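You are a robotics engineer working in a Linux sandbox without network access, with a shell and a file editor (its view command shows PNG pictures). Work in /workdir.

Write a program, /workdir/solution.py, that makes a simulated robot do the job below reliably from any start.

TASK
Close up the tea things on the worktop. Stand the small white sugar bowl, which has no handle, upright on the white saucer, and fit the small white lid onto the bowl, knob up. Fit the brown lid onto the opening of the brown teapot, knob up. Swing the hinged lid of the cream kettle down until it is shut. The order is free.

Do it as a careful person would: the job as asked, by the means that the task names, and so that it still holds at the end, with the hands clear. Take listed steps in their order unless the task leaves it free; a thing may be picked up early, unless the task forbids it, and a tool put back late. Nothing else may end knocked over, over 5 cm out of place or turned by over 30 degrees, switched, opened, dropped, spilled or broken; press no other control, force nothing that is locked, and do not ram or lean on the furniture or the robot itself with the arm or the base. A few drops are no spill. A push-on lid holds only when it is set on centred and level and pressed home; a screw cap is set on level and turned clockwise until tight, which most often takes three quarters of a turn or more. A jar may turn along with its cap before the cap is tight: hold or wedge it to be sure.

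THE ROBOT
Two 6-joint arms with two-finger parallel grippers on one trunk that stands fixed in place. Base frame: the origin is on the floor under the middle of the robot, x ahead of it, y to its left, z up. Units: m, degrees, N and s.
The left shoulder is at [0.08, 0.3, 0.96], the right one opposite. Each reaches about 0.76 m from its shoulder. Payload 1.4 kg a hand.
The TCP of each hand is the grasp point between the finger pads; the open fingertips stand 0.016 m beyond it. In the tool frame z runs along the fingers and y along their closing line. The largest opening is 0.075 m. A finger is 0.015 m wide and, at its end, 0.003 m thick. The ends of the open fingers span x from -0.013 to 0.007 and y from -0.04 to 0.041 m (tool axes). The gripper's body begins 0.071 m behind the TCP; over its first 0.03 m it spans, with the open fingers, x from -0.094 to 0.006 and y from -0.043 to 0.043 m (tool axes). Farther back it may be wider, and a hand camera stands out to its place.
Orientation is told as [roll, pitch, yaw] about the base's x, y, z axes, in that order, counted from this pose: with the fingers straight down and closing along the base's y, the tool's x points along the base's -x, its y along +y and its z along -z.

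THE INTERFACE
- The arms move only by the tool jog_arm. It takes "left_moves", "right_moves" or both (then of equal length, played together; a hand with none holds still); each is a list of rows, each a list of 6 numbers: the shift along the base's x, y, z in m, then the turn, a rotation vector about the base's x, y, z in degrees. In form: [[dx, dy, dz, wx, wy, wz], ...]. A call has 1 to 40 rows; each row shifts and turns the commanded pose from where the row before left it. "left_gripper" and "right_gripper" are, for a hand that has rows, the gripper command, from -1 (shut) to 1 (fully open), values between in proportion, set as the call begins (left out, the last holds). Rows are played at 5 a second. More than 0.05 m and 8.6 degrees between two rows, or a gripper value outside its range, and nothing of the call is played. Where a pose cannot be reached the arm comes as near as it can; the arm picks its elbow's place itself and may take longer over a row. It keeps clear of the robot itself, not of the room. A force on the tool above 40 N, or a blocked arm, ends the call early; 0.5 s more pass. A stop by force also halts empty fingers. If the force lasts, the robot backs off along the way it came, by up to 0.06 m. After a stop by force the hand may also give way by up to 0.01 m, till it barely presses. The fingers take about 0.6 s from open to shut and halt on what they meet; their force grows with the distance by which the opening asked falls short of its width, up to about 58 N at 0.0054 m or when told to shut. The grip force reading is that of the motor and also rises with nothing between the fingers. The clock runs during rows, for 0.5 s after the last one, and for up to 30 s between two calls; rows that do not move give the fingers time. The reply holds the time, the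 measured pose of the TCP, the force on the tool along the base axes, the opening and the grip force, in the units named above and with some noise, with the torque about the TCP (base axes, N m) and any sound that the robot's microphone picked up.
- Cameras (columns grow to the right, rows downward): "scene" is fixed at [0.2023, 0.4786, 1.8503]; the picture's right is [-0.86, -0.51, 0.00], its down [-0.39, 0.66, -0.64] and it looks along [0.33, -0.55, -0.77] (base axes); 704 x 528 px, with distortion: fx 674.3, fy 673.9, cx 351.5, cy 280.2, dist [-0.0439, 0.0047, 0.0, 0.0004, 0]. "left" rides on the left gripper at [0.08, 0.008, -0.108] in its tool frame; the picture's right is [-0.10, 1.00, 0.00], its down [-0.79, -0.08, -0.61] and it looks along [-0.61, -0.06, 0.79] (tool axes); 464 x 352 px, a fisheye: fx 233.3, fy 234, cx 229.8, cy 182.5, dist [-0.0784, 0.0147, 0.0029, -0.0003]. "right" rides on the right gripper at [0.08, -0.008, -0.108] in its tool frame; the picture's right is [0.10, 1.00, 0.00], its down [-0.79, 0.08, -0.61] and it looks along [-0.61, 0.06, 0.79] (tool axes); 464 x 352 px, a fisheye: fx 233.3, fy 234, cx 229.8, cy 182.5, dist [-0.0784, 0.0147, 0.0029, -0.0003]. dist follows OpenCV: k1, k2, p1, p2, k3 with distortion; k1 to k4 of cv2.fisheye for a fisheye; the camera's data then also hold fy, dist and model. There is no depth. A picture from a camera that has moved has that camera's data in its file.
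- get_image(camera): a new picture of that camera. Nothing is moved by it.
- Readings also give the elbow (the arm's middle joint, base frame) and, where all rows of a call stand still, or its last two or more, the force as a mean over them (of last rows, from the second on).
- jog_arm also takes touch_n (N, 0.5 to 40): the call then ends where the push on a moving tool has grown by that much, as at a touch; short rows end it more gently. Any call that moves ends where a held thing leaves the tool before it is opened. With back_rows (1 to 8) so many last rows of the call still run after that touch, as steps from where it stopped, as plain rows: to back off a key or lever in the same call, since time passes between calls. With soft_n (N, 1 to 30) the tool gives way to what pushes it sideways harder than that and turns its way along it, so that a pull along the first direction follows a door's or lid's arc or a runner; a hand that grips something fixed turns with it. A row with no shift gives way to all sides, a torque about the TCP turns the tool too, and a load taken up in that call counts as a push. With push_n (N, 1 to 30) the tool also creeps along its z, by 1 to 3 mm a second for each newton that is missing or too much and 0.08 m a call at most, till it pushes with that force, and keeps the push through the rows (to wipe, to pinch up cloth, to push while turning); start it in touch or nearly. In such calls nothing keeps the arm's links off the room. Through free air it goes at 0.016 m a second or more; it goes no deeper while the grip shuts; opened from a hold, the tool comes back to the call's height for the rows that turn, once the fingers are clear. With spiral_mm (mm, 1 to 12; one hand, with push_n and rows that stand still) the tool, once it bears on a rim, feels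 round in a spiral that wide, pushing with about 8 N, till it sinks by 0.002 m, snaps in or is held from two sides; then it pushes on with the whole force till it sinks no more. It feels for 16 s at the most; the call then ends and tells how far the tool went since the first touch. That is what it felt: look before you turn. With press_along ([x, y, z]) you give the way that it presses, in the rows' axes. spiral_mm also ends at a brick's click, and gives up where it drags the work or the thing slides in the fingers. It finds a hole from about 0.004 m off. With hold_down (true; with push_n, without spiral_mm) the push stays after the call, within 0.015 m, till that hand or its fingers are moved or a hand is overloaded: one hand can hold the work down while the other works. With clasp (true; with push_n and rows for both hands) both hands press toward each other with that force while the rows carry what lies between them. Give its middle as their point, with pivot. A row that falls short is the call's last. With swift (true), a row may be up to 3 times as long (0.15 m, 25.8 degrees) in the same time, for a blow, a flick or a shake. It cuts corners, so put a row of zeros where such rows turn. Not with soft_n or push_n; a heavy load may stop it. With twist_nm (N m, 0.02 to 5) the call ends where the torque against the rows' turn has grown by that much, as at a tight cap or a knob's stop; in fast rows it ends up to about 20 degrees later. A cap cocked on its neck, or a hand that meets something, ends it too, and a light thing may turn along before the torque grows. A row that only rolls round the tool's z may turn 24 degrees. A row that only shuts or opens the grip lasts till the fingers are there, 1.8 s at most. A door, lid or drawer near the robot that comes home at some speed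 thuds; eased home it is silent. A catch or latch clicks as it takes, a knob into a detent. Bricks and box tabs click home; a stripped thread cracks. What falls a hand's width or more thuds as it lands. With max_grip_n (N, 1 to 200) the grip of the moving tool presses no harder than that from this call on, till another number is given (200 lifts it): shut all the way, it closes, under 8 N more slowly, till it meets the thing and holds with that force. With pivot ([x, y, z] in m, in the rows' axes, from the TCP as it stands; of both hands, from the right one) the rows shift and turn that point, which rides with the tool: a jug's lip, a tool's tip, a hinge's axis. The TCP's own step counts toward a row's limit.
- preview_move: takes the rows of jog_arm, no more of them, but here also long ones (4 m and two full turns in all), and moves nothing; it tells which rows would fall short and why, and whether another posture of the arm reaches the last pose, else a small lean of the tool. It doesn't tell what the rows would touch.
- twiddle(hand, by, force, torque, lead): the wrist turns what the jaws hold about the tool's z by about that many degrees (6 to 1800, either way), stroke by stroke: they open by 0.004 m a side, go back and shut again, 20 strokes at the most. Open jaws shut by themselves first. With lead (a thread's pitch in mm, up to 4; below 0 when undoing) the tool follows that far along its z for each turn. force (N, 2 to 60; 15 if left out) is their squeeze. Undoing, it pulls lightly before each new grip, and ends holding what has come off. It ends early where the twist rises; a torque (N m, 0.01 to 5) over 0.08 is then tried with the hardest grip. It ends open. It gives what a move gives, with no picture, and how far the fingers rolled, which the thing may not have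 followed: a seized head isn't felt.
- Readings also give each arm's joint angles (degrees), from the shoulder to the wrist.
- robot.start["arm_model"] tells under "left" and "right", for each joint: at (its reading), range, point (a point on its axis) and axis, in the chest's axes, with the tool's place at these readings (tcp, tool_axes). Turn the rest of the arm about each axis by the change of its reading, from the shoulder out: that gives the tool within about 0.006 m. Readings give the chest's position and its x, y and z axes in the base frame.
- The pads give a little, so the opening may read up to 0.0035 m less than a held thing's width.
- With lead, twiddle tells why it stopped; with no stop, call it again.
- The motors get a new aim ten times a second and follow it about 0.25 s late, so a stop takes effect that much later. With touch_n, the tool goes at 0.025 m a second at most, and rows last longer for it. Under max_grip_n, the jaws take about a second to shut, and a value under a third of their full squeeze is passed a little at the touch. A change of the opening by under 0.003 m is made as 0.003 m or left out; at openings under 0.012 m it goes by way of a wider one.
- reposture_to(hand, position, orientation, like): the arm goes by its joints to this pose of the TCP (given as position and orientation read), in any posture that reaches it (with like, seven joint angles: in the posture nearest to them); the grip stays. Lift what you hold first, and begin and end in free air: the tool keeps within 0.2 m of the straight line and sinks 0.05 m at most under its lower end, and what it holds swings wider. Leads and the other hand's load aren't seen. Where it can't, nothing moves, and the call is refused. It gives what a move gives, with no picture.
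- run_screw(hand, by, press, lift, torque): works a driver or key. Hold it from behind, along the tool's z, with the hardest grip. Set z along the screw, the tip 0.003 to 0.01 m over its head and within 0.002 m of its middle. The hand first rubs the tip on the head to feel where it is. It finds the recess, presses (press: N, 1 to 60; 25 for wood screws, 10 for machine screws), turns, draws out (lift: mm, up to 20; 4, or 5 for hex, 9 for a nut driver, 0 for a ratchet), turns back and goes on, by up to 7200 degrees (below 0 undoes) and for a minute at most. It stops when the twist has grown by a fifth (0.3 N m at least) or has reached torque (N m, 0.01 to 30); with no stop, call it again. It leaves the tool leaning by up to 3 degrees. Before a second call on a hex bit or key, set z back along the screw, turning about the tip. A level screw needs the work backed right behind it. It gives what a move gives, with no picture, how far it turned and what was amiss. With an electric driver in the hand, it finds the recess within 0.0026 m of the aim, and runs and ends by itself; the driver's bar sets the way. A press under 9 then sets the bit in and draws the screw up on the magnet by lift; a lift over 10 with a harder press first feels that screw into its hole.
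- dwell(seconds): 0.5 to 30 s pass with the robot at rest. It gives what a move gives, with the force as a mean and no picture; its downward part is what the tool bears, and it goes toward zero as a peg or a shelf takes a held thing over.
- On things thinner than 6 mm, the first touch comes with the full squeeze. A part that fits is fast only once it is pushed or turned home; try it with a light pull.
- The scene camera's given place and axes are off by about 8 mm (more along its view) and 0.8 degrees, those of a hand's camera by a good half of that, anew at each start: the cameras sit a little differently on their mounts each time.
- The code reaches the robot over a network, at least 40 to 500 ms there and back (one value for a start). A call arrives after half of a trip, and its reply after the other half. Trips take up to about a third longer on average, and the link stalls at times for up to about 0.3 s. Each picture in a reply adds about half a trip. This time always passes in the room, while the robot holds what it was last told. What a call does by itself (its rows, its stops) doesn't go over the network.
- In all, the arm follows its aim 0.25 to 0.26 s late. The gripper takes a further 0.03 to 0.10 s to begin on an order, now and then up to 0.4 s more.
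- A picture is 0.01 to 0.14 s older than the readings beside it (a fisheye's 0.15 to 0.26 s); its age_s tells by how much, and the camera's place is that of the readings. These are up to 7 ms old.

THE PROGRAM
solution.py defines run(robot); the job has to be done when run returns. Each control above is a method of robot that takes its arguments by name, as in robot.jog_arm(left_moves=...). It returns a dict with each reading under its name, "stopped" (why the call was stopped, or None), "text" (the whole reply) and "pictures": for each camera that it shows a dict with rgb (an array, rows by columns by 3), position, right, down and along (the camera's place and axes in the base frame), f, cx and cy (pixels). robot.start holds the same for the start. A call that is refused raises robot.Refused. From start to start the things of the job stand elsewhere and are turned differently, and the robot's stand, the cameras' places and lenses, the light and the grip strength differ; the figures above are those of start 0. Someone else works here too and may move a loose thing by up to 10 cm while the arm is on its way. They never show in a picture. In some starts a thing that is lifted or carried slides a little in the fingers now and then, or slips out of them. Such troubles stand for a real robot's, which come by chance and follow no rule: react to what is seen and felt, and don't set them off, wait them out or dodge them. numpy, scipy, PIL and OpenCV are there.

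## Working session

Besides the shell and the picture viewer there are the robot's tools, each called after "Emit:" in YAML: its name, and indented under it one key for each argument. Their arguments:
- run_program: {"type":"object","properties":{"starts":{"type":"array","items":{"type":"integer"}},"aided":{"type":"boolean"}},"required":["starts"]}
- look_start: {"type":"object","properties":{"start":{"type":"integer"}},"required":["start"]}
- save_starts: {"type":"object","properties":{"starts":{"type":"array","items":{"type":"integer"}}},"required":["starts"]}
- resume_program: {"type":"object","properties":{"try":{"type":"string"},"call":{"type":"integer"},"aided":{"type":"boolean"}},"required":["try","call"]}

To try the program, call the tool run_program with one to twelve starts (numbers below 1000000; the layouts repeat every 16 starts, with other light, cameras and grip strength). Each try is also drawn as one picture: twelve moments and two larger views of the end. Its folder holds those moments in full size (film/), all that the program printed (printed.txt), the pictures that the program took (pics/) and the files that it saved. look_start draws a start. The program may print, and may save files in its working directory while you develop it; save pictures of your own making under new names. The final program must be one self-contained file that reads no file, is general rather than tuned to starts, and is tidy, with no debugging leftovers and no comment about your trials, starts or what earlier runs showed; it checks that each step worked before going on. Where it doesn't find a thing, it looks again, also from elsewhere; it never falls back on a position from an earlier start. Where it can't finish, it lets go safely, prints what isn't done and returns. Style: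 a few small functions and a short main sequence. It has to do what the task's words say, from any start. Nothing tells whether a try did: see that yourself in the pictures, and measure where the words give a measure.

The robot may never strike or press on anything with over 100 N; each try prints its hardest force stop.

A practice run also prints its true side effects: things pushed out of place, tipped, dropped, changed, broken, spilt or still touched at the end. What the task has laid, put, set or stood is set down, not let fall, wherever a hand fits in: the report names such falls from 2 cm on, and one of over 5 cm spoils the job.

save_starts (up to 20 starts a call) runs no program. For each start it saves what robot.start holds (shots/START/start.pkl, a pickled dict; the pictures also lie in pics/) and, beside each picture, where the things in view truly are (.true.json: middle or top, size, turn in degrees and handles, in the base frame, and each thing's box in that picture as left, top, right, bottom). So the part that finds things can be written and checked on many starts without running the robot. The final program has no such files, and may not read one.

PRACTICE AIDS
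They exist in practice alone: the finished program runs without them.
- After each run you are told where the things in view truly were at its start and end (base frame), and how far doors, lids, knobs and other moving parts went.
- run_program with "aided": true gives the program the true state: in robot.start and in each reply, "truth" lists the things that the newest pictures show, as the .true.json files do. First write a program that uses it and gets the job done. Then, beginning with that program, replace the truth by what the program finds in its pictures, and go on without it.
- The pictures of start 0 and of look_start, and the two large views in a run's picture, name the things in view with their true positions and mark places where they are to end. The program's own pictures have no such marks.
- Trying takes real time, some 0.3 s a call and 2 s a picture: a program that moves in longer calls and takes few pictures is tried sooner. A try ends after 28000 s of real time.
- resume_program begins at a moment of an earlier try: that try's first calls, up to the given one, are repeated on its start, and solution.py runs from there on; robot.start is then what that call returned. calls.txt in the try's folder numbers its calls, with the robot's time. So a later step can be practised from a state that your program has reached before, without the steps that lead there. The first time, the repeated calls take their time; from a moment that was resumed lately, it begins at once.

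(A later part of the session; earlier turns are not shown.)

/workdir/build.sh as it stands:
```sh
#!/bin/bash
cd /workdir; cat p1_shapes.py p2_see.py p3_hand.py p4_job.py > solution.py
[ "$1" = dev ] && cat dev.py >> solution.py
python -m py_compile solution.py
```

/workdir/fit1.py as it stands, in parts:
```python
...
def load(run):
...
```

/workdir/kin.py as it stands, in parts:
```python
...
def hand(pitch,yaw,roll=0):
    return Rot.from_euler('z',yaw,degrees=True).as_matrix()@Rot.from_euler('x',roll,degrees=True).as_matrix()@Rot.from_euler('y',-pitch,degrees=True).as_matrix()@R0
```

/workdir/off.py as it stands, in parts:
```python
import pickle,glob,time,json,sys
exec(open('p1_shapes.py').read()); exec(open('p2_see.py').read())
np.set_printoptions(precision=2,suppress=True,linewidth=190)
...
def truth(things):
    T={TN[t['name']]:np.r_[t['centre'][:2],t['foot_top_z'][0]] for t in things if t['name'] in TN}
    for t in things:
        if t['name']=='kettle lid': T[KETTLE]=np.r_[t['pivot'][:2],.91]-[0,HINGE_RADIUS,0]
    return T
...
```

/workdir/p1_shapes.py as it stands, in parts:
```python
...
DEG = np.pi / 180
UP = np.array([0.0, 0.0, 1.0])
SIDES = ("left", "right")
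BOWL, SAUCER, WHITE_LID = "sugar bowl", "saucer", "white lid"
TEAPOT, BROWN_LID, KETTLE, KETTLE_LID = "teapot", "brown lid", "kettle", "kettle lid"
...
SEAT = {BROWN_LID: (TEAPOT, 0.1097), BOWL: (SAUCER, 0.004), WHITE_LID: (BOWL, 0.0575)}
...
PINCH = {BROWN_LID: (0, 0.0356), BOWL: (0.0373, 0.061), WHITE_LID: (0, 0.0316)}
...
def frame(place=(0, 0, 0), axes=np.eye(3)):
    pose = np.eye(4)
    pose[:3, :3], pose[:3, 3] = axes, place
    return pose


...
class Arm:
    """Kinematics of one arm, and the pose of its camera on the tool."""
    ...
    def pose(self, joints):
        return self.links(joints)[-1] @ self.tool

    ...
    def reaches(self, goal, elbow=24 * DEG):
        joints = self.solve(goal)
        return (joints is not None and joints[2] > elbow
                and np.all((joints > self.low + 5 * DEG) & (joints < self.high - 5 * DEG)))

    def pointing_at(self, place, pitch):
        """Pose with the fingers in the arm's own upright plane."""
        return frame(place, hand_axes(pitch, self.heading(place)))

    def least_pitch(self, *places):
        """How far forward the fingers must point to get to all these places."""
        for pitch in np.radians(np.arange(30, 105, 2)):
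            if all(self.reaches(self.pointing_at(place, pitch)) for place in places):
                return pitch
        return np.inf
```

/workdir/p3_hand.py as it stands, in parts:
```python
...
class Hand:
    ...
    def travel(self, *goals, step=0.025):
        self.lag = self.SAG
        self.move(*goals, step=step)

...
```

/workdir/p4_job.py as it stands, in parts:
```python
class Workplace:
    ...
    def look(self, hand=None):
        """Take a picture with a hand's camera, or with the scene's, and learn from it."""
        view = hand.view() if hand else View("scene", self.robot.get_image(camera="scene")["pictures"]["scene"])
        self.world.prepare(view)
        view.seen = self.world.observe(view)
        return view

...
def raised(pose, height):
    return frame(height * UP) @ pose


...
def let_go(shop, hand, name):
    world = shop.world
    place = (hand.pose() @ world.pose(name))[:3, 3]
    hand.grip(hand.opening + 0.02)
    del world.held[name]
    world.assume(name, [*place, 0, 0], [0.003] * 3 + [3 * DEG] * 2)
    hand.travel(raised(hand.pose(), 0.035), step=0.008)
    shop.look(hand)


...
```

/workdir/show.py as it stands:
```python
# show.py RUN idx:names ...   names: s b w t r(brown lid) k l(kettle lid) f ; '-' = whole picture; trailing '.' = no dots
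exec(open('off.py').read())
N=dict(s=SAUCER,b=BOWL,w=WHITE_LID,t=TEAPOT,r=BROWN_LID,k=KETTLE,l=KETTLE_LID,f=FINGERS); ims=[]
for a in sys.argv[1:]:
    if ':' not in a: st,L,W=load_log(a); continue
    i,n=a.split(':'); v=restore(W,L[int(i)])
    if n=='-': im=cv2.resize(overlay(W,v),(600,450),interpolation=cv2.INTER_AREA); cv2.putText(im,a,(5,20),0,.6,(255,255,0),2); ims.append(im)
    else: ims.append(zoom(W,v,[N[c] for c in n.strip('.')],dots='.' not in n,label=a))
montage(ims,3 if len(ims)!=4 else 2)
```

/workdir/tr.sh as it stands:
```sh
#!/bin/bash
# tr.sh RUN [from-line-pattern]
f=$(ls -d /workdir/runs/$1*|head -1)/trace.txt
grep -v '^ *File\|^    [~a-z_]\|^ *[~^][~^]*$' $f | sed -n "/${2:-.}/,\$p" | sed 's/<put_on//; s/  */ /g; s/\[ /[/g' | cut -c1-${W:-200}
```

View /workdir/runs/012_start1/film.png

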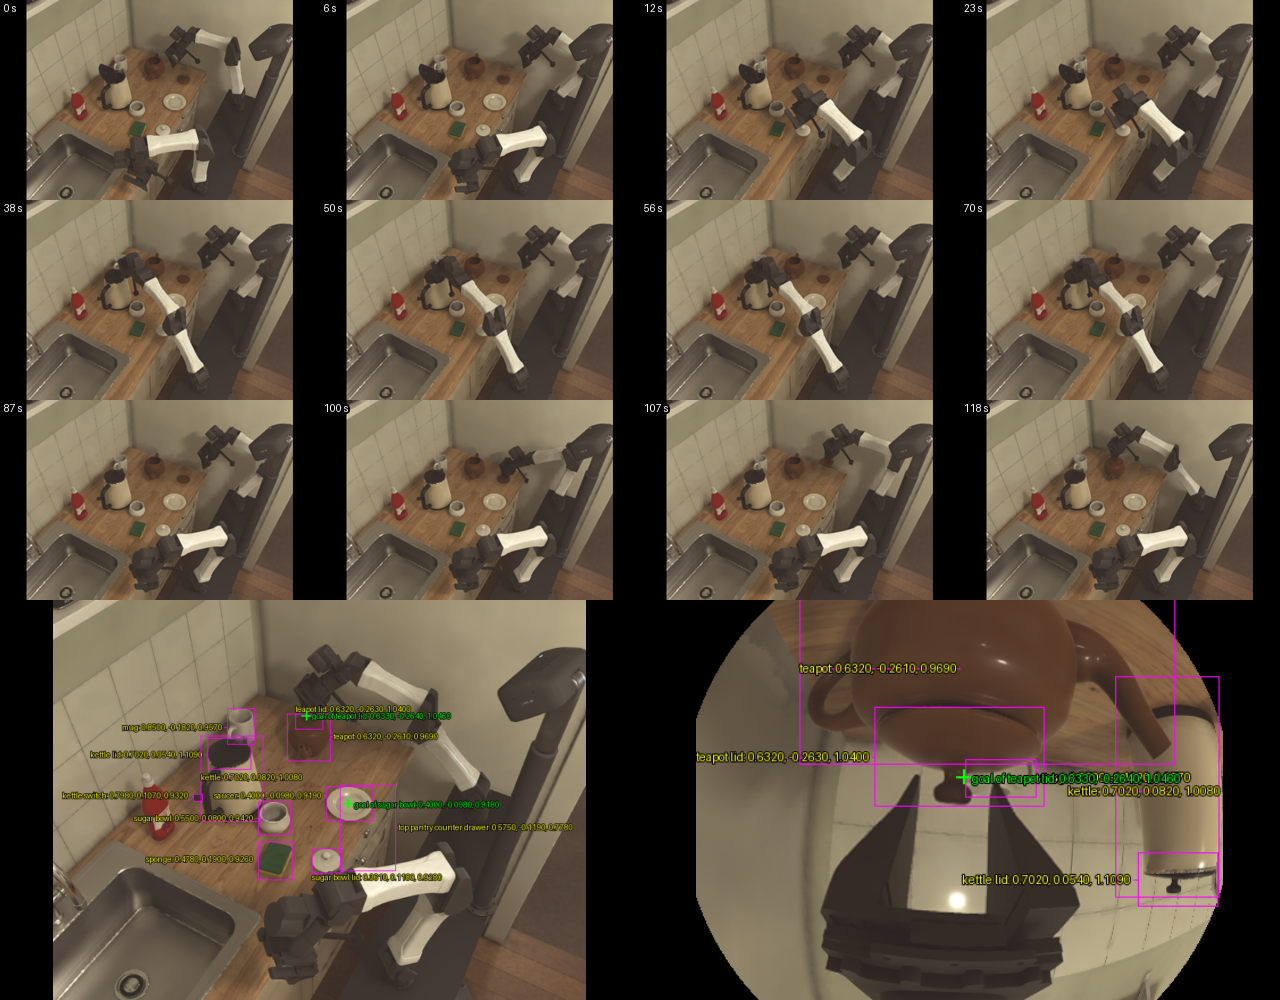

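```bash
cd /workdir && python - <<'E'
import re
s=open('p1_shapes.py').read()
s=s.replace('''    def least_pitch(self, *places):
        """How far forward the fingers must point to get to all these places."""
        for pitch in np.radians(np.arange(30, 105, 2)):
            if all(self.reaches(self.pointing_at(place, pitch)) for place in places):
                return pitch
        return np.inf''','''    def least_pitch(self, *places):
        """How far forward the fingers must point to get to all these places, with the elbow
        well bent if that can be."""
        for elbow, pitch in itertools.product(np.radians([24, 18, 12]), np.radians(range(30, 105, 2))):
            if all(self.reaches(self.pointing_at(place, pitch), elbow) for place in places):
                return pitch
        return np.pi''')
open('p1_shapes.py','w').write(s)
s=open('p4_job.py').read()
s=s.replace("hand.travel(raised(hand.pose(), 0.035), step=0.008)\n    shop.look(hand)","hand.travel(hand.pose() @ frame(-0.045 * UP), step=0.008)\n    shop.look(hand)")
open('p4_job.py','w').write(s)
E
cat > t15.py <<'E'
exec(open('off.py').read())
for n in range(16):
    st=pickle.load(open(f'shots/{n}/start.pkl','rb')); arms={k:Arm(st,k) for k in SIDES}
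    th={}
    for f in glob.glob(f'shots/{n}/**/*.true.json',recursive=True):
        d=json.load(open(f)); d=d['things'] if isinstance(d,dict) else d
        th.update(truth(d))
    out=[]
    for name in (BROWN_LID,BOWL,WHITE_LID):
        if name not in th: out.append(name+' ?'); continue
        a=th[name]+PINCH[name][1]*UP
        b=(th.get(TEAPOT) if name==BROWN_LID else th.get(SAUCER))
        if b is None: out.append('base?'); continue
        b=b+(SEAT[name][1]+PINCH[name][1]+(.004 if name==WHITE_LID else 0))*UP
        out.append(f"{name[:3]} ({a[0]:.2f},{a[1]:.2f})->({b[0]:.2f},{b[1]:.2f}) "+' '.join(f"{k[0]}{arms[k].least_pitch(a)/DEG:.0f}/{arms[k].least_pitch(b+.035*UP)/DEG:.0f}" for k in SIDES))
    k=th[KETTLE]+[0,.012,.2216]
    print(n,' | '.join(out), 'K',[round(arms[s].least_pitch(k)/DEG) for s in SIDES])
E
python t15.py
```

```text
0 bro (0.44,-0.23)->(0.62,-0.15) l48/82 r30/50 | sug (0.60,0.06)->(0.44,-0.07) l38/30 r52/30 | whi (0.47,0.08)->(0.44,-0.07) l30/34 r30/30 K [92, 180]
1 bro (0.44,-0.31)->(0.63,-0.26) l66/180 r30/50 | sug (0.55,0.08)->(0.40,-0.10) l30/30 r44/30 | whi (0.36,0.12)->(0.40,-0.10) l30/32 r30/30 K [78, 94]
2 bro (0.39,-0.25)->(0.67,-0.20) l48/180 r30/60 | sug (0.56,0.06)->(0.40,-0.07) l32/30 r44/30 | whi (0.36,0.07)->(0.40,-0.07) l30/30 r30/30 K [78, 94]
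3 bro (0.39,-0.29)->(0.61,-0.25) l54/180 r30/46 | sug (0.55,0.08)->(0.40,-0.09) l30/30 r44/30 | whi (0.37,0.14)->(0.40,-0.09) l30/32 r30/30 K [78, 94]
4 bro (0.45,-0.37)->(0.69,-0.23) l92/180 r30/60 | sug (0.56,0.04)->(0.39,-0.15) l32/36 r40/30 | whi (0.36,0.17)->(0.39,-0.15) l30/40 r30/30 K [78, 94]
5 bro (0.43,-0.47)->(0.66,-0.31) l180/180 r30/54 | sug (0.55,-0.02)->(0.41,-0.18) l38/44 r32/30 | whi (0.43,-0.03)->(0.41,-0.18) l30/46 r30/30 K [90, 80]
6 bro (0.41,-0.22)->(0.65,-0.23) l44/180 r30/54 | sug (0.55,0.08)->(0.42,-0.06) l30/30 r44/30 | whi (0.41,0.08)->(0.42,-0.06) l30/30 r30/30 K [78, 94]
7 bro (0.42,-0.22)->(0.59,-0.20) l46/84 r30/44 | sug (0.55,0.08)->(0.39,-0.00) l30/30 r44/30 | whi (0.37,0.13)->(0.39,-0.00) l30/30 r30/30 K [78, 94]
8 bro (0.40,-0.25)->(0.65,-0.18) l48/98 r30/54 | sug (0.55,0.08)->(0.40,-0.10) l30/30 r44/30 | whi (0.45,0.04)->(0.40,-0.10) l30/34 r30/30 K [78, 94]
9 bro (0.41,-0.33)->(0.63,-0.24) l68/180 r30/50 | sug (0.56,0.00)->(0.40,-0.11) l36/32 r36/30 | whi (0.43,0.02)->(0.40,-0.11) l30/36 r30/30 K [84, 86]
10 bro (0.37,-0.23)->(0.67,-0.22) l40/180 r30/56 | sug (0.55,0.06)->(0.40,-0.06) l30/30 r42/30 | whi (0.43,0.07)->(0.40,-0.06) l30/30 r30/30 K [78, 94]
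11 bro (0.42,-0.26)->(0.64,-0.25) l52/180 r30/52 | sug (0.60,0.08)->(0.47,-0.06) l36/34 r54/30 | whi (0.41,0.18)->(0.47,-0.06) l30/38 r36/30 K [92, 180]
12 bro (0.37,-0.29)->(0.65,-0.27) l54/180 r30/54 | sug (0.55,0.08)->(0.40,-0.09) l30/30 r44/30 | whi (0.38,0.12)->(0.40,-0.09) l30/30 r30/30 K [78, 94]
13 bro (0.39,-0.24)->(0.66,-0.26) l46/180 r30/54 | sug (0.55,-0.02)->(0.40,-0.06) l36/30 r32/30 | whi (0.37,0.11)->(0.40,-0.06) l30/30 r30/30 K [78, 94]
14 bro (0.37,-0.44)->(0.67,-0.35) l180/180 r30/56 | sug (0.53,-0.02)->(0.41,-0.19) l34/46 r30/30 | whi (0.43,-0.03)->(0.41,-0.19) l30/48 r30/30 K [90, 80]
15 bro (0.37,-0.29)->(0.65,-0.15) l52/90 r30/56 | sug (0.55,0.08)->(0.40,-0.09) l30/30 r44/30 | whi (0.45,0.07)->(0.40,-0.09) l30/32 r30/30 K [78, 94]
```

```bash
cd /workdir && ./build.sh dev
```

```text
(no output)
```

Emit:
run_program:
  starts: [1,0]
  aided: true

```text
start 1: the program ran to its end; ended at 203 s after 150 calls; force stops 0; side effects: sugar bowl is still touched; picture: runs/013_start1/film.png
truly, at the start (base frame, m): sugar bowl middle [0.55, 0.08, 0.942], turned 90.0 degrees; saucer middle [0.4, -0.098, 0.919], turned -28.0 degrees; sugar bowl lid middle [0.361, 0.118, 0.928], turned 98.0 degrees; teapot lid middle [0.443, -0.309, 0.93], turned 25.0 degrees; teapot middle [0.632, -0.261, 0.969], turned -71.0 degrees; kettle lid middle [0.699, 0.103, 1.166], turned to 81.8 degrees (shut 0.0, open 82.0); top pantry counter drawer middle [0.575, -0.119, 0.778], slid to 0.0 (shut 0.0, open 0.475); sponge middle [0.478, 0.19, 0.926]; mug middle [0.85, -0.182, 0.957], turned 90.0 degrees; kettle middle [0.7, 0.081, 1.008], turned 90.0 degrees; second pantry counter drawer middle [0.575, -0.119, 0.634], slid to 0.0 (shut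 0.0, open 0.475)
truly, at the end (base frame, m): sugar bowl middle [0.406, -0.105, 0.949], turned 68.0 degrees; saucer middle [0.4, -0.098, 0.919], turned -29.0 degrees; sugar bowl lid middle [0.361, 0.118, 0.928], turned 98.0 degrees; teapot lid middle [0.632, -0.265, 1.04], turned 29.0 degrees; teapot middle [0.632, -0.261, 0.969], turned -71.0 degrees; kettle lid middle [0.705, 0.052, 1.109], turned to -0.0 degrees (shut 0.0, open 82.0); top pantry counter drawer middle [0.575, -0.119, 0.778], slid to 0.0 (shut 0.0, open 0.475); sponge middle [0.478, 0.19, 0.926]; kettle middle [0.705, 0.08, 1.008], turned 91.0 degrees; second pantry counter drawer middle [0.575, -0.119, 0.634], slid to 0.0 (shut 0.0, open 0.475)
truly, parts that move: kettle lid turns from 0 (shut) to 82 (open) degrees: 81.8 at the start, 0 to 81.8 on the way, -0 at the end; top pantry counter drawer slides from 0 (shut) to 475 (open) mm: 0 at the start, 0 to 0 on the way, 0 at the end; second pantry counter drawer slides from 0 (shut) to 475 (open) mm: 0 at the start, 0 to 0 on the way, 0 at the end; kettle switch turns from 0 (shut) to 14 (open) degrees: 0 at the start, 0 to 0 on the way, 0 at the end
 try: _run(_Robot(robot))
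         ~~~~^^^^^^^^^^^^^^^
  File "solution.py", line 953, in run
    put_on(shop, name)
    ~~~~~~^^^^^^^^^^^^
  File "solution.py", line 880, in put_on
    set_down(shop, hand, name, pitch)
    ~~~~~~~~^^^^^^^^^^^^^^^^^^^^^^^^^
  File "solution.py", line 863, in set_down
    raise Setback(f"could not seat the {name}")
<run_path>.Setback: could not seat the sugar bowl

pics 65 cpu 24

start 0: the program ran to its end; ended at 286 s after 158 calls; force stops 0; side effects: sugar bowl is still touched; picture: runs/013_start0/film.png
truly, at the start (base frame, m): sugar bowl middle [0.6, 0.063, 0.942], turned -93.0 degrees; saucer middle [0.439, -0.069, 0.919], turned -172.0 degrees; sugar bowl lid middle [0.467, 0.079, 0.928], turned 0.0 degrees; teapot lid middle [0.441, -0.226, 0.93], turned 0.0 degrees; teapot middle [0.62, -0.154, 0.969], turned 90.0 degrees; kettle lid middle [0.749, 0.103, 1.166], turned to 81.8 degrees (shut 0.0, open 82.0); sponge middle [0.528, 0.19, 0.926]; top pantry counter drawer middle [0.625, -0.119, 0.778], slid to 0.0 (shut 0.0, open 0.475); second pantry counter drawer middle [0.625, -0.119, 0.634], slid to 0.0 (shut 0.0, open 0.475)
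truly, at the end (base frame, m): sugar bowl middle [0.443, -0.073, 0.949], turned -108.0 degrees; saucer middle [0.439, -0.069, 0.919], turned -172.0 degrees; sugar bowl lid middle [0.467, 0.079, 0.928], turned 0.0 degrees; teapot lid middle [0.619, -0.153, 1.039], turned 1.0 degrees; teapot middle [0.62, -0.154, 0.969], turned 90.0 degrees; kettle lid middle [0.76, 0.052, 1.109], turned to -0.0 degrees (shut 0.0, open 82.0); sponge middle [0.528, 0.19, 0.926]; top pantry counter drawer middle [0.625, -0.119, 0.778], slid to 0.0 (shut 0.0, open 0.475); kettle middle [0.761, 0.08, 1.008], turned 90.0 degrees; second pantry counter drawer middle [0.625, -0.119, 0.634], slid to 0.0 (shut 0.0, open 0.475); kettle switch middle [0.857, 0.104, 0.932], turned to 0.0 degrees (shut 0.0, open 14.0)
truly, parts that move: kettle lid turns from 0 (shut) to 82 (open) degrees: 81.8 at the start, -0 to 81.8 on the way, -0 at the end; top pantry counter drawer slides from 0 (shut) to 475 (open) mm: 0 at the start, 0 to 0 on the way, 0 at the end; second pantry counter drawer slides from 0 (shut) to 475 (open) mm: 0 at the start, 0 to 0 on the way, 0 at the end; kettle switch turns from 0 (shut) to 14 (open) degrees: 0 at the start, 0 to 0 on the way, 0 at the end
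 try: _run(_Robot(robot))
         ~~~~^^^^^^^^^^^^^^^
  File "solution.py", line 953, in run
    put_on(shop, name)
    ~~~~~~^^^^^^^^^^^^
  File "solution.py", line 880, in put_on
    set_down(shop, hand, name, pitch)
    ~~~~~~~~^^^^^^^^^^^^^^^^^^^^^^^^^
  File "solution.py", line 863, in set_down
    raise Setback(f"could not seat the {name}")
<run_path>.Setback: could not seat the sugar bowl

pics 68 cpu 28
```

```bash
cd /workdir && W=200 ./tr.sh 013_start1 'let_go' | head -75
```

```text
#77 t127 r grip<let_go<set_down p [630.6 -268. 1061.6] o [-3.1 -46.5 9. ] w38.9 g0 F [-7.2 -0.6 -3.8] 
#78 t130 r travel<let_go<set_down p [598.9 -269.9 1092.5] o [-2.9 -46.7 8.8] w38.9 g0 F [9.5 0.6 5.2] 
 look31 r tea+49,64 bro+51,81 ket+55,77 kl+73,86 miss [0.8 -0.2 -0.4]
#80 t133 r travel p [333.3 -237.5 1104. ] o [-1.4 -33.4 17.3] w38.9 g0 F [3.1 -0.1 3.3] 
#81 t135 r grip p [332.8 -237.6 1103.8] o [-1.4 -33.2 17.3] w75.1 g0 F [1.8 -0. 1.9] 
 look32 r sau+97,65 sug+72,82 whi+90,86 tea+55,70 bro+41,49 ket+47,83 miss [0.7 1.7 4.9]
#83 t137 r travel p [303.2 -308.2 1101.8] o [-1.3 -32.6 2.4] w75.1 g0 F [2.1 1.3 3.1] 
#84 t140 l travel<pick_up p [331. 202.5 1103.9] o [1.6 -33.9 -19.3] w49.6 g0 F [-1.8 1.1 -2.8] 
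#85 t142 l grip<pick_up p [331.4 201.9 1104.2] o [1.6 -33.9 -19.4] w31.4 g0 F [-2.3 1.4 -3.5] 
 look33 l sau+96,82 sug+70,89 whi+83,91 tea+78,92 bro+60,82 ket-29,0 kl+79,83 miss [-2.6 3.6 1. ]
#87 t146 l travel<pick_up p [526.5 45.6 1035.5] o [1.7 -32.8 -27.6] w31.4 g0 F [-3.9 2.4 -1.4] 
 look34 l sau+96,73 sug+83,85 tea+64,87 bro+56,74 ket+47,77 miss [-0.1 2.7 4.9]
#89 t148 l nudge<pick_up p [526.1 42.9 1001.4] o [1.5 -31.1 -28.5] w31.4 g0 F [5.5 -3.1 3.3] 
 look35 l sau+93,45 sug+80,86 tea+64,88 bro-21,0 ket+41,76 miss [-0.7 0.3 -3.7]
#91 t150 l nudge<pick_up p [526.1 42.8 987.7] o [1.2 -31. -28.4] w31.4 g0 F [8.4 -4.7 3.2] 
 look36 l sau+94,60 sug+76,83 tea+55,91 ket+37,62 miss [0.2 -0.8 -3.4]
#93 t152 l nudge<pick_up p [525.5 43.6 982.4] o [1.2 -31.8 -28.5] w31.4 g0 F [8.9 -5.5 3.4] 
 look37 l sau+89,56 sug+77,82 tea+48,92 ket+42,58 miss [-0.6 -0.7 -0.8]
#95 t154 l grip<pick_up p [525.5 43.4 982.9] o [1.3 -32.2 -28.4] w5.2 g58 F [8. -4.2 3.1] 
#96 t155 l travel<set_down p [520.4 46.6 1010.7] o [1.2 -31.2 -28.4] w5.2 g58 F [-9.3 5.2 -6.7] 
 look38 l sau+97,58 sug+80,83 tea+67,87 bro+47,62 ket+32,41 miss [-5.5 2.6 -1.9]
 held sugar bowl to seat [140.8 179.3 25. ] tilt [0.7 0. ] inhand [-1.6 -2.3 0.5] [-0.3 -0.3] TRUE [142. 179. 23.] 1
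#98 t157 l travel<set_down p [515. 48.5 1019.7] o [1.1 -30.4 -28.1] w5.2 g58 F [-7.8 4.4 -5.7] 
 look39 l sau+97,54 sug+81,80 tea+63,85 bro+51,77 ket-31,39 miss [-5.4 2. -0.6]
 held sugar bowl to seat [134.5 181.6 34.1] tilt [1.5 -0.2] inhand [-1.7 -2.3 0.5] [-0.3 -0.3] TRUE [136. 182. 32.] 2
#100 t162 l travel<set_down p [359.2 -117.2 1018.2] o [1. -30.9 -53.4] w4.4 g58 F [-6.6 9.1 -7.6] 
 look40 l sau+69,87 sug+59,45 tea+41,65 bro+44,64 ket+38,84 miss [-6.5 5.4 -3.2]
 held sugar bowl to seat [-7.6 6.1 31.5] tilt [0.5 -0.9] inhand [-2. -2.7 0.6] [0.2 -0.8] TRUE [-6. 2. 18.] 6
#102 t163 l nudge<set_down p [363.9 -120.7 1020. ] o [1. -31.7 -53.3] w4.4 g58 F [-5.5 6.2 -5.8] 
 look41 l sau+67,73 sug+59,43 tea+40,56 bro+50,82 ket+36,88 miss [-2.8 0.9 -1.9]
 held sugar bowl to seat [-3.1 0.5 33. ] tilt [-0. 0.3] inhand [-2. -3. 0.5] [-0.3 -1.1] TRUE [-2. -4. 19.] 7
#104 t165 l nudge<set_down p [366.3 -122.3 1010.4] o [1.1 -31.3 -53.5] w4.4 g58 F [-2.8 4. -3.6] 
 look42 l sau+75,78 sug+62,44 tea+38,60 bro+46,52 ket+36,83 miss [-1.2 -0.9 1.4]
 held sugar bowl to seat [-1.5 -1.2 23.3] tilt [0.3 -0.2] inhand [-1.9 -3.1 0.4] [-0.2 -0.8] TRUE [0. -5. 10.] 7
#106 t167 l nudge<set_down p [368.6 -123.4 997.7] o [1.3 -31.5 -53.5] w4.4 g58 F [6.2 -9.1 4.1] 
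 look43 l sau+74,67 sug+62,45 tea+44,66 bro-33,0 ket+32,79 miss [0.7 -2.7 -2.6]
 held sugar bowl to seat [0.7 -2.7 10.4] tilt [-0.1 0.3] inhand [-1.7 -3.2 0.3] [-0.5 -1.2] TRUE [2. -6. -3.] 6
#108 t168 l nudge<set_down p [367.7 -120.8 999.9] o [1.4 -30.9 -53.5] w4.4 g58 F [-4.2 5. -5.3] 
 look44 l sau+74,82 sug+64,48 tea+44,66 bro-35,0 ket+33,81 miss [-0.4 0.2 -0.2]
 held sugar bowl to seat [-0.5 0.1 12.6] tilt [0.1 -0.2] inhand [-1.5 -3.4 0.2] [-0.6 -1.3] TRUE [1. -3. 0.] 6
#110 t170 l nudge<set_down p [369.1 -123.1 996.6] o [1.5 -32.7 -53.4] w4.4 g58 F [3.7 -7.2 6. ] 
 look45 l sau+74,76 sug+62,47 tea+40,66 bro-38,0 ket+34,76 miss [1.1 -2.4 12.6]
 held sugar bowl to seat [2.5 -4.2 9.5] tilt [-1. 1.6] inhand [-1.2 -3.6 -0.1] [-0.9 -1.4] TRUE [4. -6. -3.] 7
#112 t172 l nudge<set_down p [369.1 -123.1 996.3] o [1.6 -32.7 -53.5] w4.4 g57 F [-4.8 5.6 -0.1] 
 look46 l sau+74,82 sug+62,47 tea+39,65 bro-39,0 ket+34,75 miss [1.3 -2.3 12.4]
 held sugar bowl to seat [2.6 -4.7 9.4] tilt [-1. 2.] inhand [-1. -4. -0.2] [-1.3 -1.4] TRUE [4. -6. -3.] 7
#114 t174 l nudge<set_down p [369.3 -123.2 995.7] o [1.6 -32.6 -53.5] w4.4 g58 F [-0.7 -0.7 6.3] 
 look47 l sau+73,78 sug+61,48 tea+43,65 bro-41,0 ket+32,72 miss [1.7 -2.3 12.1]
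 held sugar bowl to seat [3. -5.4 8.8] tilt [-1.1 2.8] inhand [-0.5 -4.7 -0.5] [-2. -1.9] TRUE [4. -6. -3.] 7
#116 t176 l nudge<set_down p [368.9 -125.3 993.7] o [2.7 -31.6 -53.9] w4.4 g58 F [-7.2 8.1 1.8] 
 look48 l sau+73,76 sug+62,60 tea+42,65 bro-31,0 ket+32,77 miss [1.5 -4. 10.5]
 held sugar bowl to seat [3.4 -6.7 7.4] tilt [-1.3 2.2] inhand [0.3 -5.3 -0.8] [-2.7 -2.2] TRUE [4. -7. -2.] 6
#118 t178 l nudge<set_down p [368.9 -125.8 993.3] o [2.7 -31.4 -53.9] w4.4 g58 F [-4.3 3. 6. ] 
 look49 l sau+73,81 sug+66,44 tea+46,72 bro-33,0 ket+31,79 miss [1.9 -4.5 10.3]
 held sugar bowl to seat [4. -7.9 7.3] tilt [-2.5 3.7] inhand [1.1 -5.7 -0.9] [-3.7 -4. ] TRUE [4. -7. -2.] 5
#120 t180 l nudge<set_down p [370.2 -128. 991.7] o [2.8 -29.1 -54. ] w4.4 g58 F [-2.7 1.2 7.9] 
 look50 l sau+74,78 sug+68,59 tea+43,64 bro-27,0 ket+30,78 miss [2.7 -5.3 9.2]
 held sugar bowl to seat [4.8 -8.2 6. ] tilt [-1.5 2.3] inhand [1.9 -5.9 -1.2] [-3.8 -4.5] TRUE [5. -8. -1.] 3
#122 t182 l nudge<set_down p [370.3 -128.1 991.3] o [2.8 -28.8 -54.1] w4.4 g58 F [-1.8 0.4 8.3] 
 look51 l sau+74,81 sug+68,70 tea+41,65 bro-27,0 ket+30,76 miss [3. -5.7 8.6]
 held sugar bowl to seat [5.2 -8.8 5.5] tilt [-1.4 2.2] inhand [2.4 -6.1 -1.4] [-3.9 -4.6] TRUE [5. -8. -1.] 3
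#124 t183 l nudge<set_down p [370.3 -128. 991.3] o [2.8 -28.8 -54.1] w4.4 g58 F [0.5 -4. 10.7] 
 look52 l sau+74,80 sug+68,77 tea+43,67 bro-27,0 ket+29,77 miss [3.4 -6. 8.4]
 held sugar bowl to seat [5.6 -9.1 5.3] tilt [-1.4 2.3] inhand [2.7 -6.2 -1.5] [-4. -4.6] TRUE [5. -8. -1.] 3
#126 t185 l nudge<set_down p [370.4 -127.9 991.3] o [2.9 -28.8 -54.1] w4.4 g58 F [0.4 -3.2 10.5] 
 look53 l sau+76,77 sug+71,80 tea+48,68 bro-31,0 ket+28,78 miss [3.9 -6.1 8.3]
 held sugar bowl to seat [6. -9.1 5.2] tilt [-1.5 2.3] inhand [3. -6.2 -1.7] [-4. -4.7] TRUE [5. -8. 0.] 3
#128 t186 l nudge<set_down p [370.4 -127.8 991.3] o [2.9 -28.8 -54.1] w4.4 g58 F [-1.2 -0.5 8.4] 
 look54 l sau+74,77 sug+69,82 tea+45,66 bro-29,0 ket+29,77 miss [4.1 -6.2 8. ]
 held sugar bowl to seat [6.1 -9.1 5. ] tilt [-1.6 2.2] inhand [3.2 -6.2 -1.8] [-3.9 -4.7] TRUE [5. -8. 0.] 3
#130 t188 l nudge<set_down p [370.4 -127.7 991.2] o [2.9 -28.8 -54.1] w4.4 g58 F [-3.4 2.8 6.1] 
 look55 l sau+75,77 sug+70,84 tea+45,65 bro-28,0 ket+29,77 miss [4.2 -6.3 7.8]
 held sugar bowl to seat [6.3 -9.1 4.9] tilt [-1.6 2.2] inhand [3.3 -6.2 -1.9] [-3.9 -4.7] TRUE [5. -8. 0.] 3
#132 t189 l nudge<set_down p [370.4 -127.6 991.2] o [2.9 -28.7 -54.1] w4.4 g58 F [-2.9 1.9 6.8] 
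 look56 l sau+75,78 sug+70,86 tea+47,63 bro-29,0 ket+30,78 miss [4.3 -6.3 7.7]
```

```bash
cd /workdir && python show.py 013_start1 37:- 39:- 40:- 43:- 39:b 40:b && W=200 ./tr.sh 013_start0 'grip<pick_up' | grep -v '^#.*nudge' | head -80
```

```text
#56 t137 r grip<pick_up p [316.7 -244.6 1107.8] o [-0.8 -35. 12.6] w45.0 g0 F [-1.2 -0.7 -1.6] stops so far: 2
 look20 r sau+95,83 sug+59,73 whi+86,83 tea+59,78 bro+76,76 miss [-5. -3.5 -0.2]
#58 t141 r travel<pick_up p [437.2 -224.8 1018.2] o [-0.8 -58. 11.5] w45.0 g0 F [-0. 0.8 2.4] stops so far: 2
 look21 r sau+88,63 sug+41,72 whi+73,85 tea+62,74 bro+69,66 ket+29,48 kl-0,0 miss [-1.4 -1. 9.7]
 look22 r sau-64,37 sug+43,75 whi+63,85 tea+44,75 bro+60,67 ket-22,0 miss [-1.5 -0.6 0.6]
 look23 r sau-57,38 sug+44,69 whi+53,78 tea+45,75 bro+48,62 ket-23,0 miss [0.4 -1.2 0.1]
 look24 r sau+51,46 sug+51,70 whi+48,77 tea+45,72 bro+45,60 ket-20,0 miss [-0.5 -1.2 0.2]
#66 t152 r grip<pick_up p [435.7 -224.7 964. ] o [-1. -57.8 11.6] w18.4 g58 F [0.1 0.2 1.7] stops so far: 2
#67 t154 r travel<set_down p [431.2 -226.3 986.7] o [-1. -56.7 11.6] w18.4 g58 F [0.2 0.7 -3.5] stops so far: 2
 look25 r sau+66,43 sug+39,64 whi+59,78 tea+42,58 bro-59,39 ket-23,0 kl-0,0 miss [-5.3 -1.5 -6.9]
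 held brown lid to seat [-184.7 -73.1 -86.6] tilt [1.2 0.2] inhand [0. 0. 0.] [0. 0.] TRUE [-184. -73. -88.7] 1
#69 t158 r travel<set_down p [424.9 -228.5 1108.2] o [-0.9 -56.6 11.6] w18.4 g58 F [-3.3 -0.5 -4.5] stops so far: 2
 look26 r sau+92,63 sug+64,75 whi+88,81 tea+41,59 bro+57,40 ket-29,34 kl-15,0 miss [-5.3 -1.5 0.3]
 held brown lid to seat [-190. -74.1 31.1] tilt [5.8 0.4] inhand [-0.3 0.1 -4.1] [-0.3 4.3] TRUE [-191. -74. 33.3] 1
#71 t163 r travel<set_down p [605.7 -155.8 1127.3] o [-1.5 -62.3 15.2] w18.4 g58 F [-7.4 -2.4 -5.6] stops so far: 2
 look27 r sug+66,64 tea+65,66 bro+68,43 ket-26,29 kl+27,65 miss [-6.6 -11.1 11.3]
 held brown lid to seat [-1.2 -5.9 45.8] tilt [0.7 -0.7] inhand [-1. 0. -4.6] [-0.1 5.5] TRUE [-6. -4. 47.3] 4
 look28 r sug+60,65 tea+49,67 bro+64,45 ket-23,0 kl-15,0 miss [-1. -0.2 -8.3]
 held brown lid to seat [-2.2 -0.1 26.3] tilt [1.8 1. ] inhand [-1.2 0.2 -4.6] [-0.5 5.7] TRUE [-6. 2. 29.3] 3
 look29 r sug+57,61 tea+55,66 bro+71,42 ket-22,0 kl-16,0 miss [1.5 0.8 -6.6]
 held brown lid to seat [1.2 0.7 15.3] tilt [0.7 0.1] inhand [-1.3 0.1 -4.6] [-0.2 5.8] TRUE [-3. 3. 17.3] 5
 look30 r sug+60,63 tea+42,67 bro-60,38 ket-21,0 kl-8,0 miss [-0. 0.8 0.7]
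 held brown lid to seat [-0.2 0.7 13.7] tilt [0.2 0.1] inhand [-1.3 0.1 -4.6] [-0.2 5.7] TRUE [-5. 2. 15.3] 5
 look31 r sug+47,63 tea+42,44 bro+56,45 ket-20,0 kl-9,0 miss [0.8 -0.2 0.6]
 held brown lid to seat [0.9 -0.1 -1.8] tilt [-0.6 -0.3] inhand [-1.2 0. -4. ] [-0. 5.3] TRUE [-4. 3. -0.7] 5
#81 t176 r grip<let_go<set_down p [607.5 -149.7 1082. ] o [-3.1 -64. 16.8] w38.2 g0 F [4. 1.3 1.3] stops so far: 2
#82 t178 r travel<let_go<set_down p [572.3 -159.8 1107.4] o [-3.2 -64.7 16.9] w38.2 g0 F [6.4 1.7 2.5] stops so far: 2
 look32 r sug+61,72 tea+53,43 bro+52,79 ket-26,0 kl-12,0 miss [2.9 0.6 4.1]
#84 t182 r travel p [333.6 -234.8 1110.3] o [-1.9 -36.5 14.3] w38.2 g0 F [2.1 1. 2.5] stops so far: 2
#85 t184 r grip p [332.2 -235.1 1109.6] o [-1.7 -36.1 14.2] w74.9 g0 F [0.2 0.6 0. ] stops so far: 2
 look33 r sau+95,86 sug+66,84 whi+86,80 tea+57,68 bro+38,80 ket-30,25 kl+28,51 miss [-0.8 0.1 2.8]
#87 t187 r travel p [303.9 -307.2 1108.2] o [-1.8 -36.3 -0.5] w74.9 g0 F [2. 0.6 3.2] stops so far: 2
#88 t191 l travel<pick_up p [324.8 209. 1093.7] o [0. -29.8 -18.8] w49.7 g0 F [-2.8 1.6 -4.1] stops so far: 2
#89 t193 l grip<pick_up p [325.4 208. 1094. ] o [0.2 -29.8 -19.1] w31.7 g0 F [-2.1 1.6 -3.4] stops so far: 2
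 look34 l sau+96,86 sug+67,87 whi+87,86 tea+61,75 bro+50,68 ket-31,2 kl+44,87 miss [-0.9 1.4 -0.5]
#91 t198 l travel<pick_up p [580.4 34.7 1021.6] o [-0.3 -42.3 -26.9] w31.7 g0 F [0.5 0. 0.1] stops so far: 2
 look35 l sau+64,74 sug-8,0 tea+49,68 bro+41,71 ket+44,60 kl-2,0 miss [-0.7 -0.3 2.3]
 SEARCH left sugar bowl True [(0.87, 0.85, [561.0, 7.0]), (0.77, 0.85, [561.0, 7.0]), (0.53, 0.85, [561.0, 7.0])]
#93 t201 l travel<pick_up p [567.6 48.8 1015.2] o [-0.3 -42.2 -26.5] w31.7 g0 F [0.3 -0.8 0.1] stops so far: 2
 look36 l sau+67,81 sug+85,89 tea+51,72 bro+47,71 ket+51,58 kl-9,0 miss [-5.3 -7.4 -3.5]
 look37 l sau+69,64 sug+85,86 tea+44,74 bro+39,79 ket+45,57 kl-8,0 miss [-0.1 -1.4 6.1]
 look38 l sau+69,63 sug+80,85 tea+43,75 bro+41,64 ket+49,60 miss [1.6 -0.4 -7.4]
 look39 l sau+71,55 sug+76,81 whi-36,36 tea+45,79 bro+47,58 ket+50,57 miss [0.7 0.3 -0.6]
 look40 l sau+71,52 sug+73,83 whi-44,22 tea+46,81 bro-45,34 ket+51,58 miss [-0.2 0.6 0.1]
#103 t215 l grip<pick_up p [572.3 56.8 973.5] o [1.5 -42.6 -27.7] w5.4 g58 F [6.6 -3.4 1.3] stops so far: 2
#104 t217 l travel<set_down p [565.9 58.2 996.1] o [1.1 -40.3 -27.1] w5.4 g58 F [-11.2 5.2 -6.1] stops so far: 2
 look41 l sau+77,50 sug+84,92 tea+43,78 bro+42,80 ket+46,67 miss [-6. 2.8 -7.8]
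 held sugar bowl to seat [110.3 87.2 19.9] tilt [2.8 1. ] inhand [-1.9 1.4 1.1] [-1.9 0.4] TRUE [110. 89. 16.] 2
#106 t219 l travel<set_down p [560.6 59.8 1004.3] o [0.8 -38.1 -26.7] w5.4 g58 F [-4.5 2.6 -3.7] stops so far: 2
 look42 l sau+84,48 sug+88,90 tea+47,75 bro+47,81 ket+47,71 miss [-4.9 2.4 -8.5]
 held sugar bowl to seat [103.1 90.7 28. ] tilt [4.9 0.2] inhand [-2.1 1.5 1.2] [-1.9 0.4] TRUE [105. 91. 23.] 4
#108 t223 l travel<set_down p [459.7 -33.7 994.5] o [2.9 -38.8 -42.1] w5.4 g58 F [7.5 -5.5 0.8] stops so far: 2
 look43 l sau+62,80 sug+62,88 whi+71,79 tea-19,0 ket+52,74 kl-5,0 miss [-2.3 2.1 -17.1]
 held sugar bowl to seat [-6. 3. 18.2] tilt [3.1 -1.5] inhand [-2.1 1.4 1.1] [-2. 0.5] TRUE [-5. 1. 12.] 3
 look44 l sau+64,80 sug+57,83 whi+63,78 tea-22,0 ket+54,74 kl-6,0 miss [-1.7 2.2 -6.5]
 held sugar bowl to seat [-3.1 3.1 28.7] tilt [1.2 -0.8] inhand [-2.1 1.4 1.2] [-2. 0.5] TRUE [-2. 1. 24.] 2
 look45 l sau+64,78 sug+57,85 whi+58,81 tea+26,59 ket+53,76 kl-9,0 miss [-1.3 1.1 -3.3]
 held sugar bowl to seat [-1.9 1.6 31.7] tilt [0.5 -0.4] inhand [-2.1 1.4 1.3] [-2.1 0.5] TRUE [-2. 0. 27.] 1
 look46 l sau+64,78 sug+58,85 whi+56,80 tea+27,63 ket+53,75 kl-6,0 miss [0.7 -0.6 5.2]
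 held sugar bowl to seat [0.9 -0.6 27.2] tilt [-0.3 0.2] inhand [-2.1 1.4 1.3] [-2.1 0.5] TRUE [1. -2. 23.] 1
 look47 l sau+63,68 sug+57,90 whi+66,79 tea+25,73 ket+52,74 kl-5,0 miss [-0.9 0.6 -0.8]
 held sugar bowl to seat [-1. 0.7 12.1] tilt [-0. -0.1] inhand [-2.2 1.4 1.3] [-2.1 0.5] TRUE [-1. -1. 9.] 1
 look48 l sau+63,64 sug+56,89 whi+65,80 tea-23,0 ket+54,73 kl-4,0 miss [-1.1 0.5 -0.8]
 held sugar bowl to seat [-1.2 0.6 12.2] tilt [-0. -0.1] inhand [-2.2 1.4 1.3] [-2.1 0.5] TRUE [-1. -1. 9.] 1
 look49 l sau+63,65 sug+56,90 whi+66,78 tea-25,0 ket+53,74 kl-4,0 miss [-1.1 0.5 -0.6]
 held sugar bowl to seat [-1.2 0.6 12.4] tilt [-0. -0.] inhand [-2.2 1.4 1.3] [-2.1 0.5] TRUE [-1. -1. 9.] 1
 look50 l sau+63,69 sug+57,88 whi+66,77 tea+27,73 ket+52,74 kl-4,0 miss [-0.7 0.1 0.4]
 held sugar bowl to seat [-0.5 0.1 13.4] tilt [-0.1 0. ] inhand [-2.2 1.4 1.3] [-2.1 0.5] TRUE [-1. -1. 10.] 1
 look51 l sau+63,72 sug+54,83 whi+63,77 tea-24,0 ket+54,73 kl-6,0 miss [1.3 -1.4 8.7]
 held sugar bowl to seat [1.7 -2.1 5.7] tilt [-0.7 0.6] inhand [-2.3 1.4 1.3] [-2.1 0.6] TRUE [1. -3. 1.] 1
 look52 l sau+63,82 sug+55,88 whi+61,91 tea-25,0 ket+53,73 kl-6,0 miss [2.3 -2.9 7.4]
 held sugar bowl to seat [3.2 -4.2 4.7] tilt [-1.1 1. ] inhand [-2.4 1.2 1.5] [-2.2 0.7] TRUE [3. -5. 0.] 1
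 look53 l sau+63,85 sug+56,88 whi+62,91 tea-24,0 ket+52,73 kl-7,0 miss [2. -3. 7.4]
 held sugar bowl to seat [2.9 -4.2 4.6] tilt [-1. 1.] inhand [-2.4 1.2 1.5] [-2.2 0.7] TRUE [3. -5. 0.] 1
 look54 l sau+64,84 sug+55,88 whi+63,89 tea-23,0 ket+53,75 kl-5,0 miss [1.9 -2.7 7.3]
 held sugar bowl to seat [3. -4.1 4.6] tilt [-0.9 1.1] inhand [-2.5 1.2 1.6] [-2.3 0.7] TRUE [3. -5. 0.] 1
 look55 l sau+63,82 sug+56,87 whi+63,88 tea+26,78 ket+53,74 kl-7,0 miss [1.9 -2.8 7.3]
 held sugar bowl to seat [3. -4.2 4.6] tilt [-0.8 1.1] inhand [-2.5 1.1 1.6] [-2.3 0.8] TRUE [3. -5. 0.] 1
 look56 l sau+62,82 sug+56,87 whi+63,91 tea-23,0 ket+52,74 kl-6,0 miss [1.8 -3. 7.1]
 held sugar bowl to seat [2.9 -4.3 4.4] tilt [-0.8 1.1] inhand [-2.6 1. 1.7] [-2.4 0.8] TRUE [3. -5. 0.] 1
```

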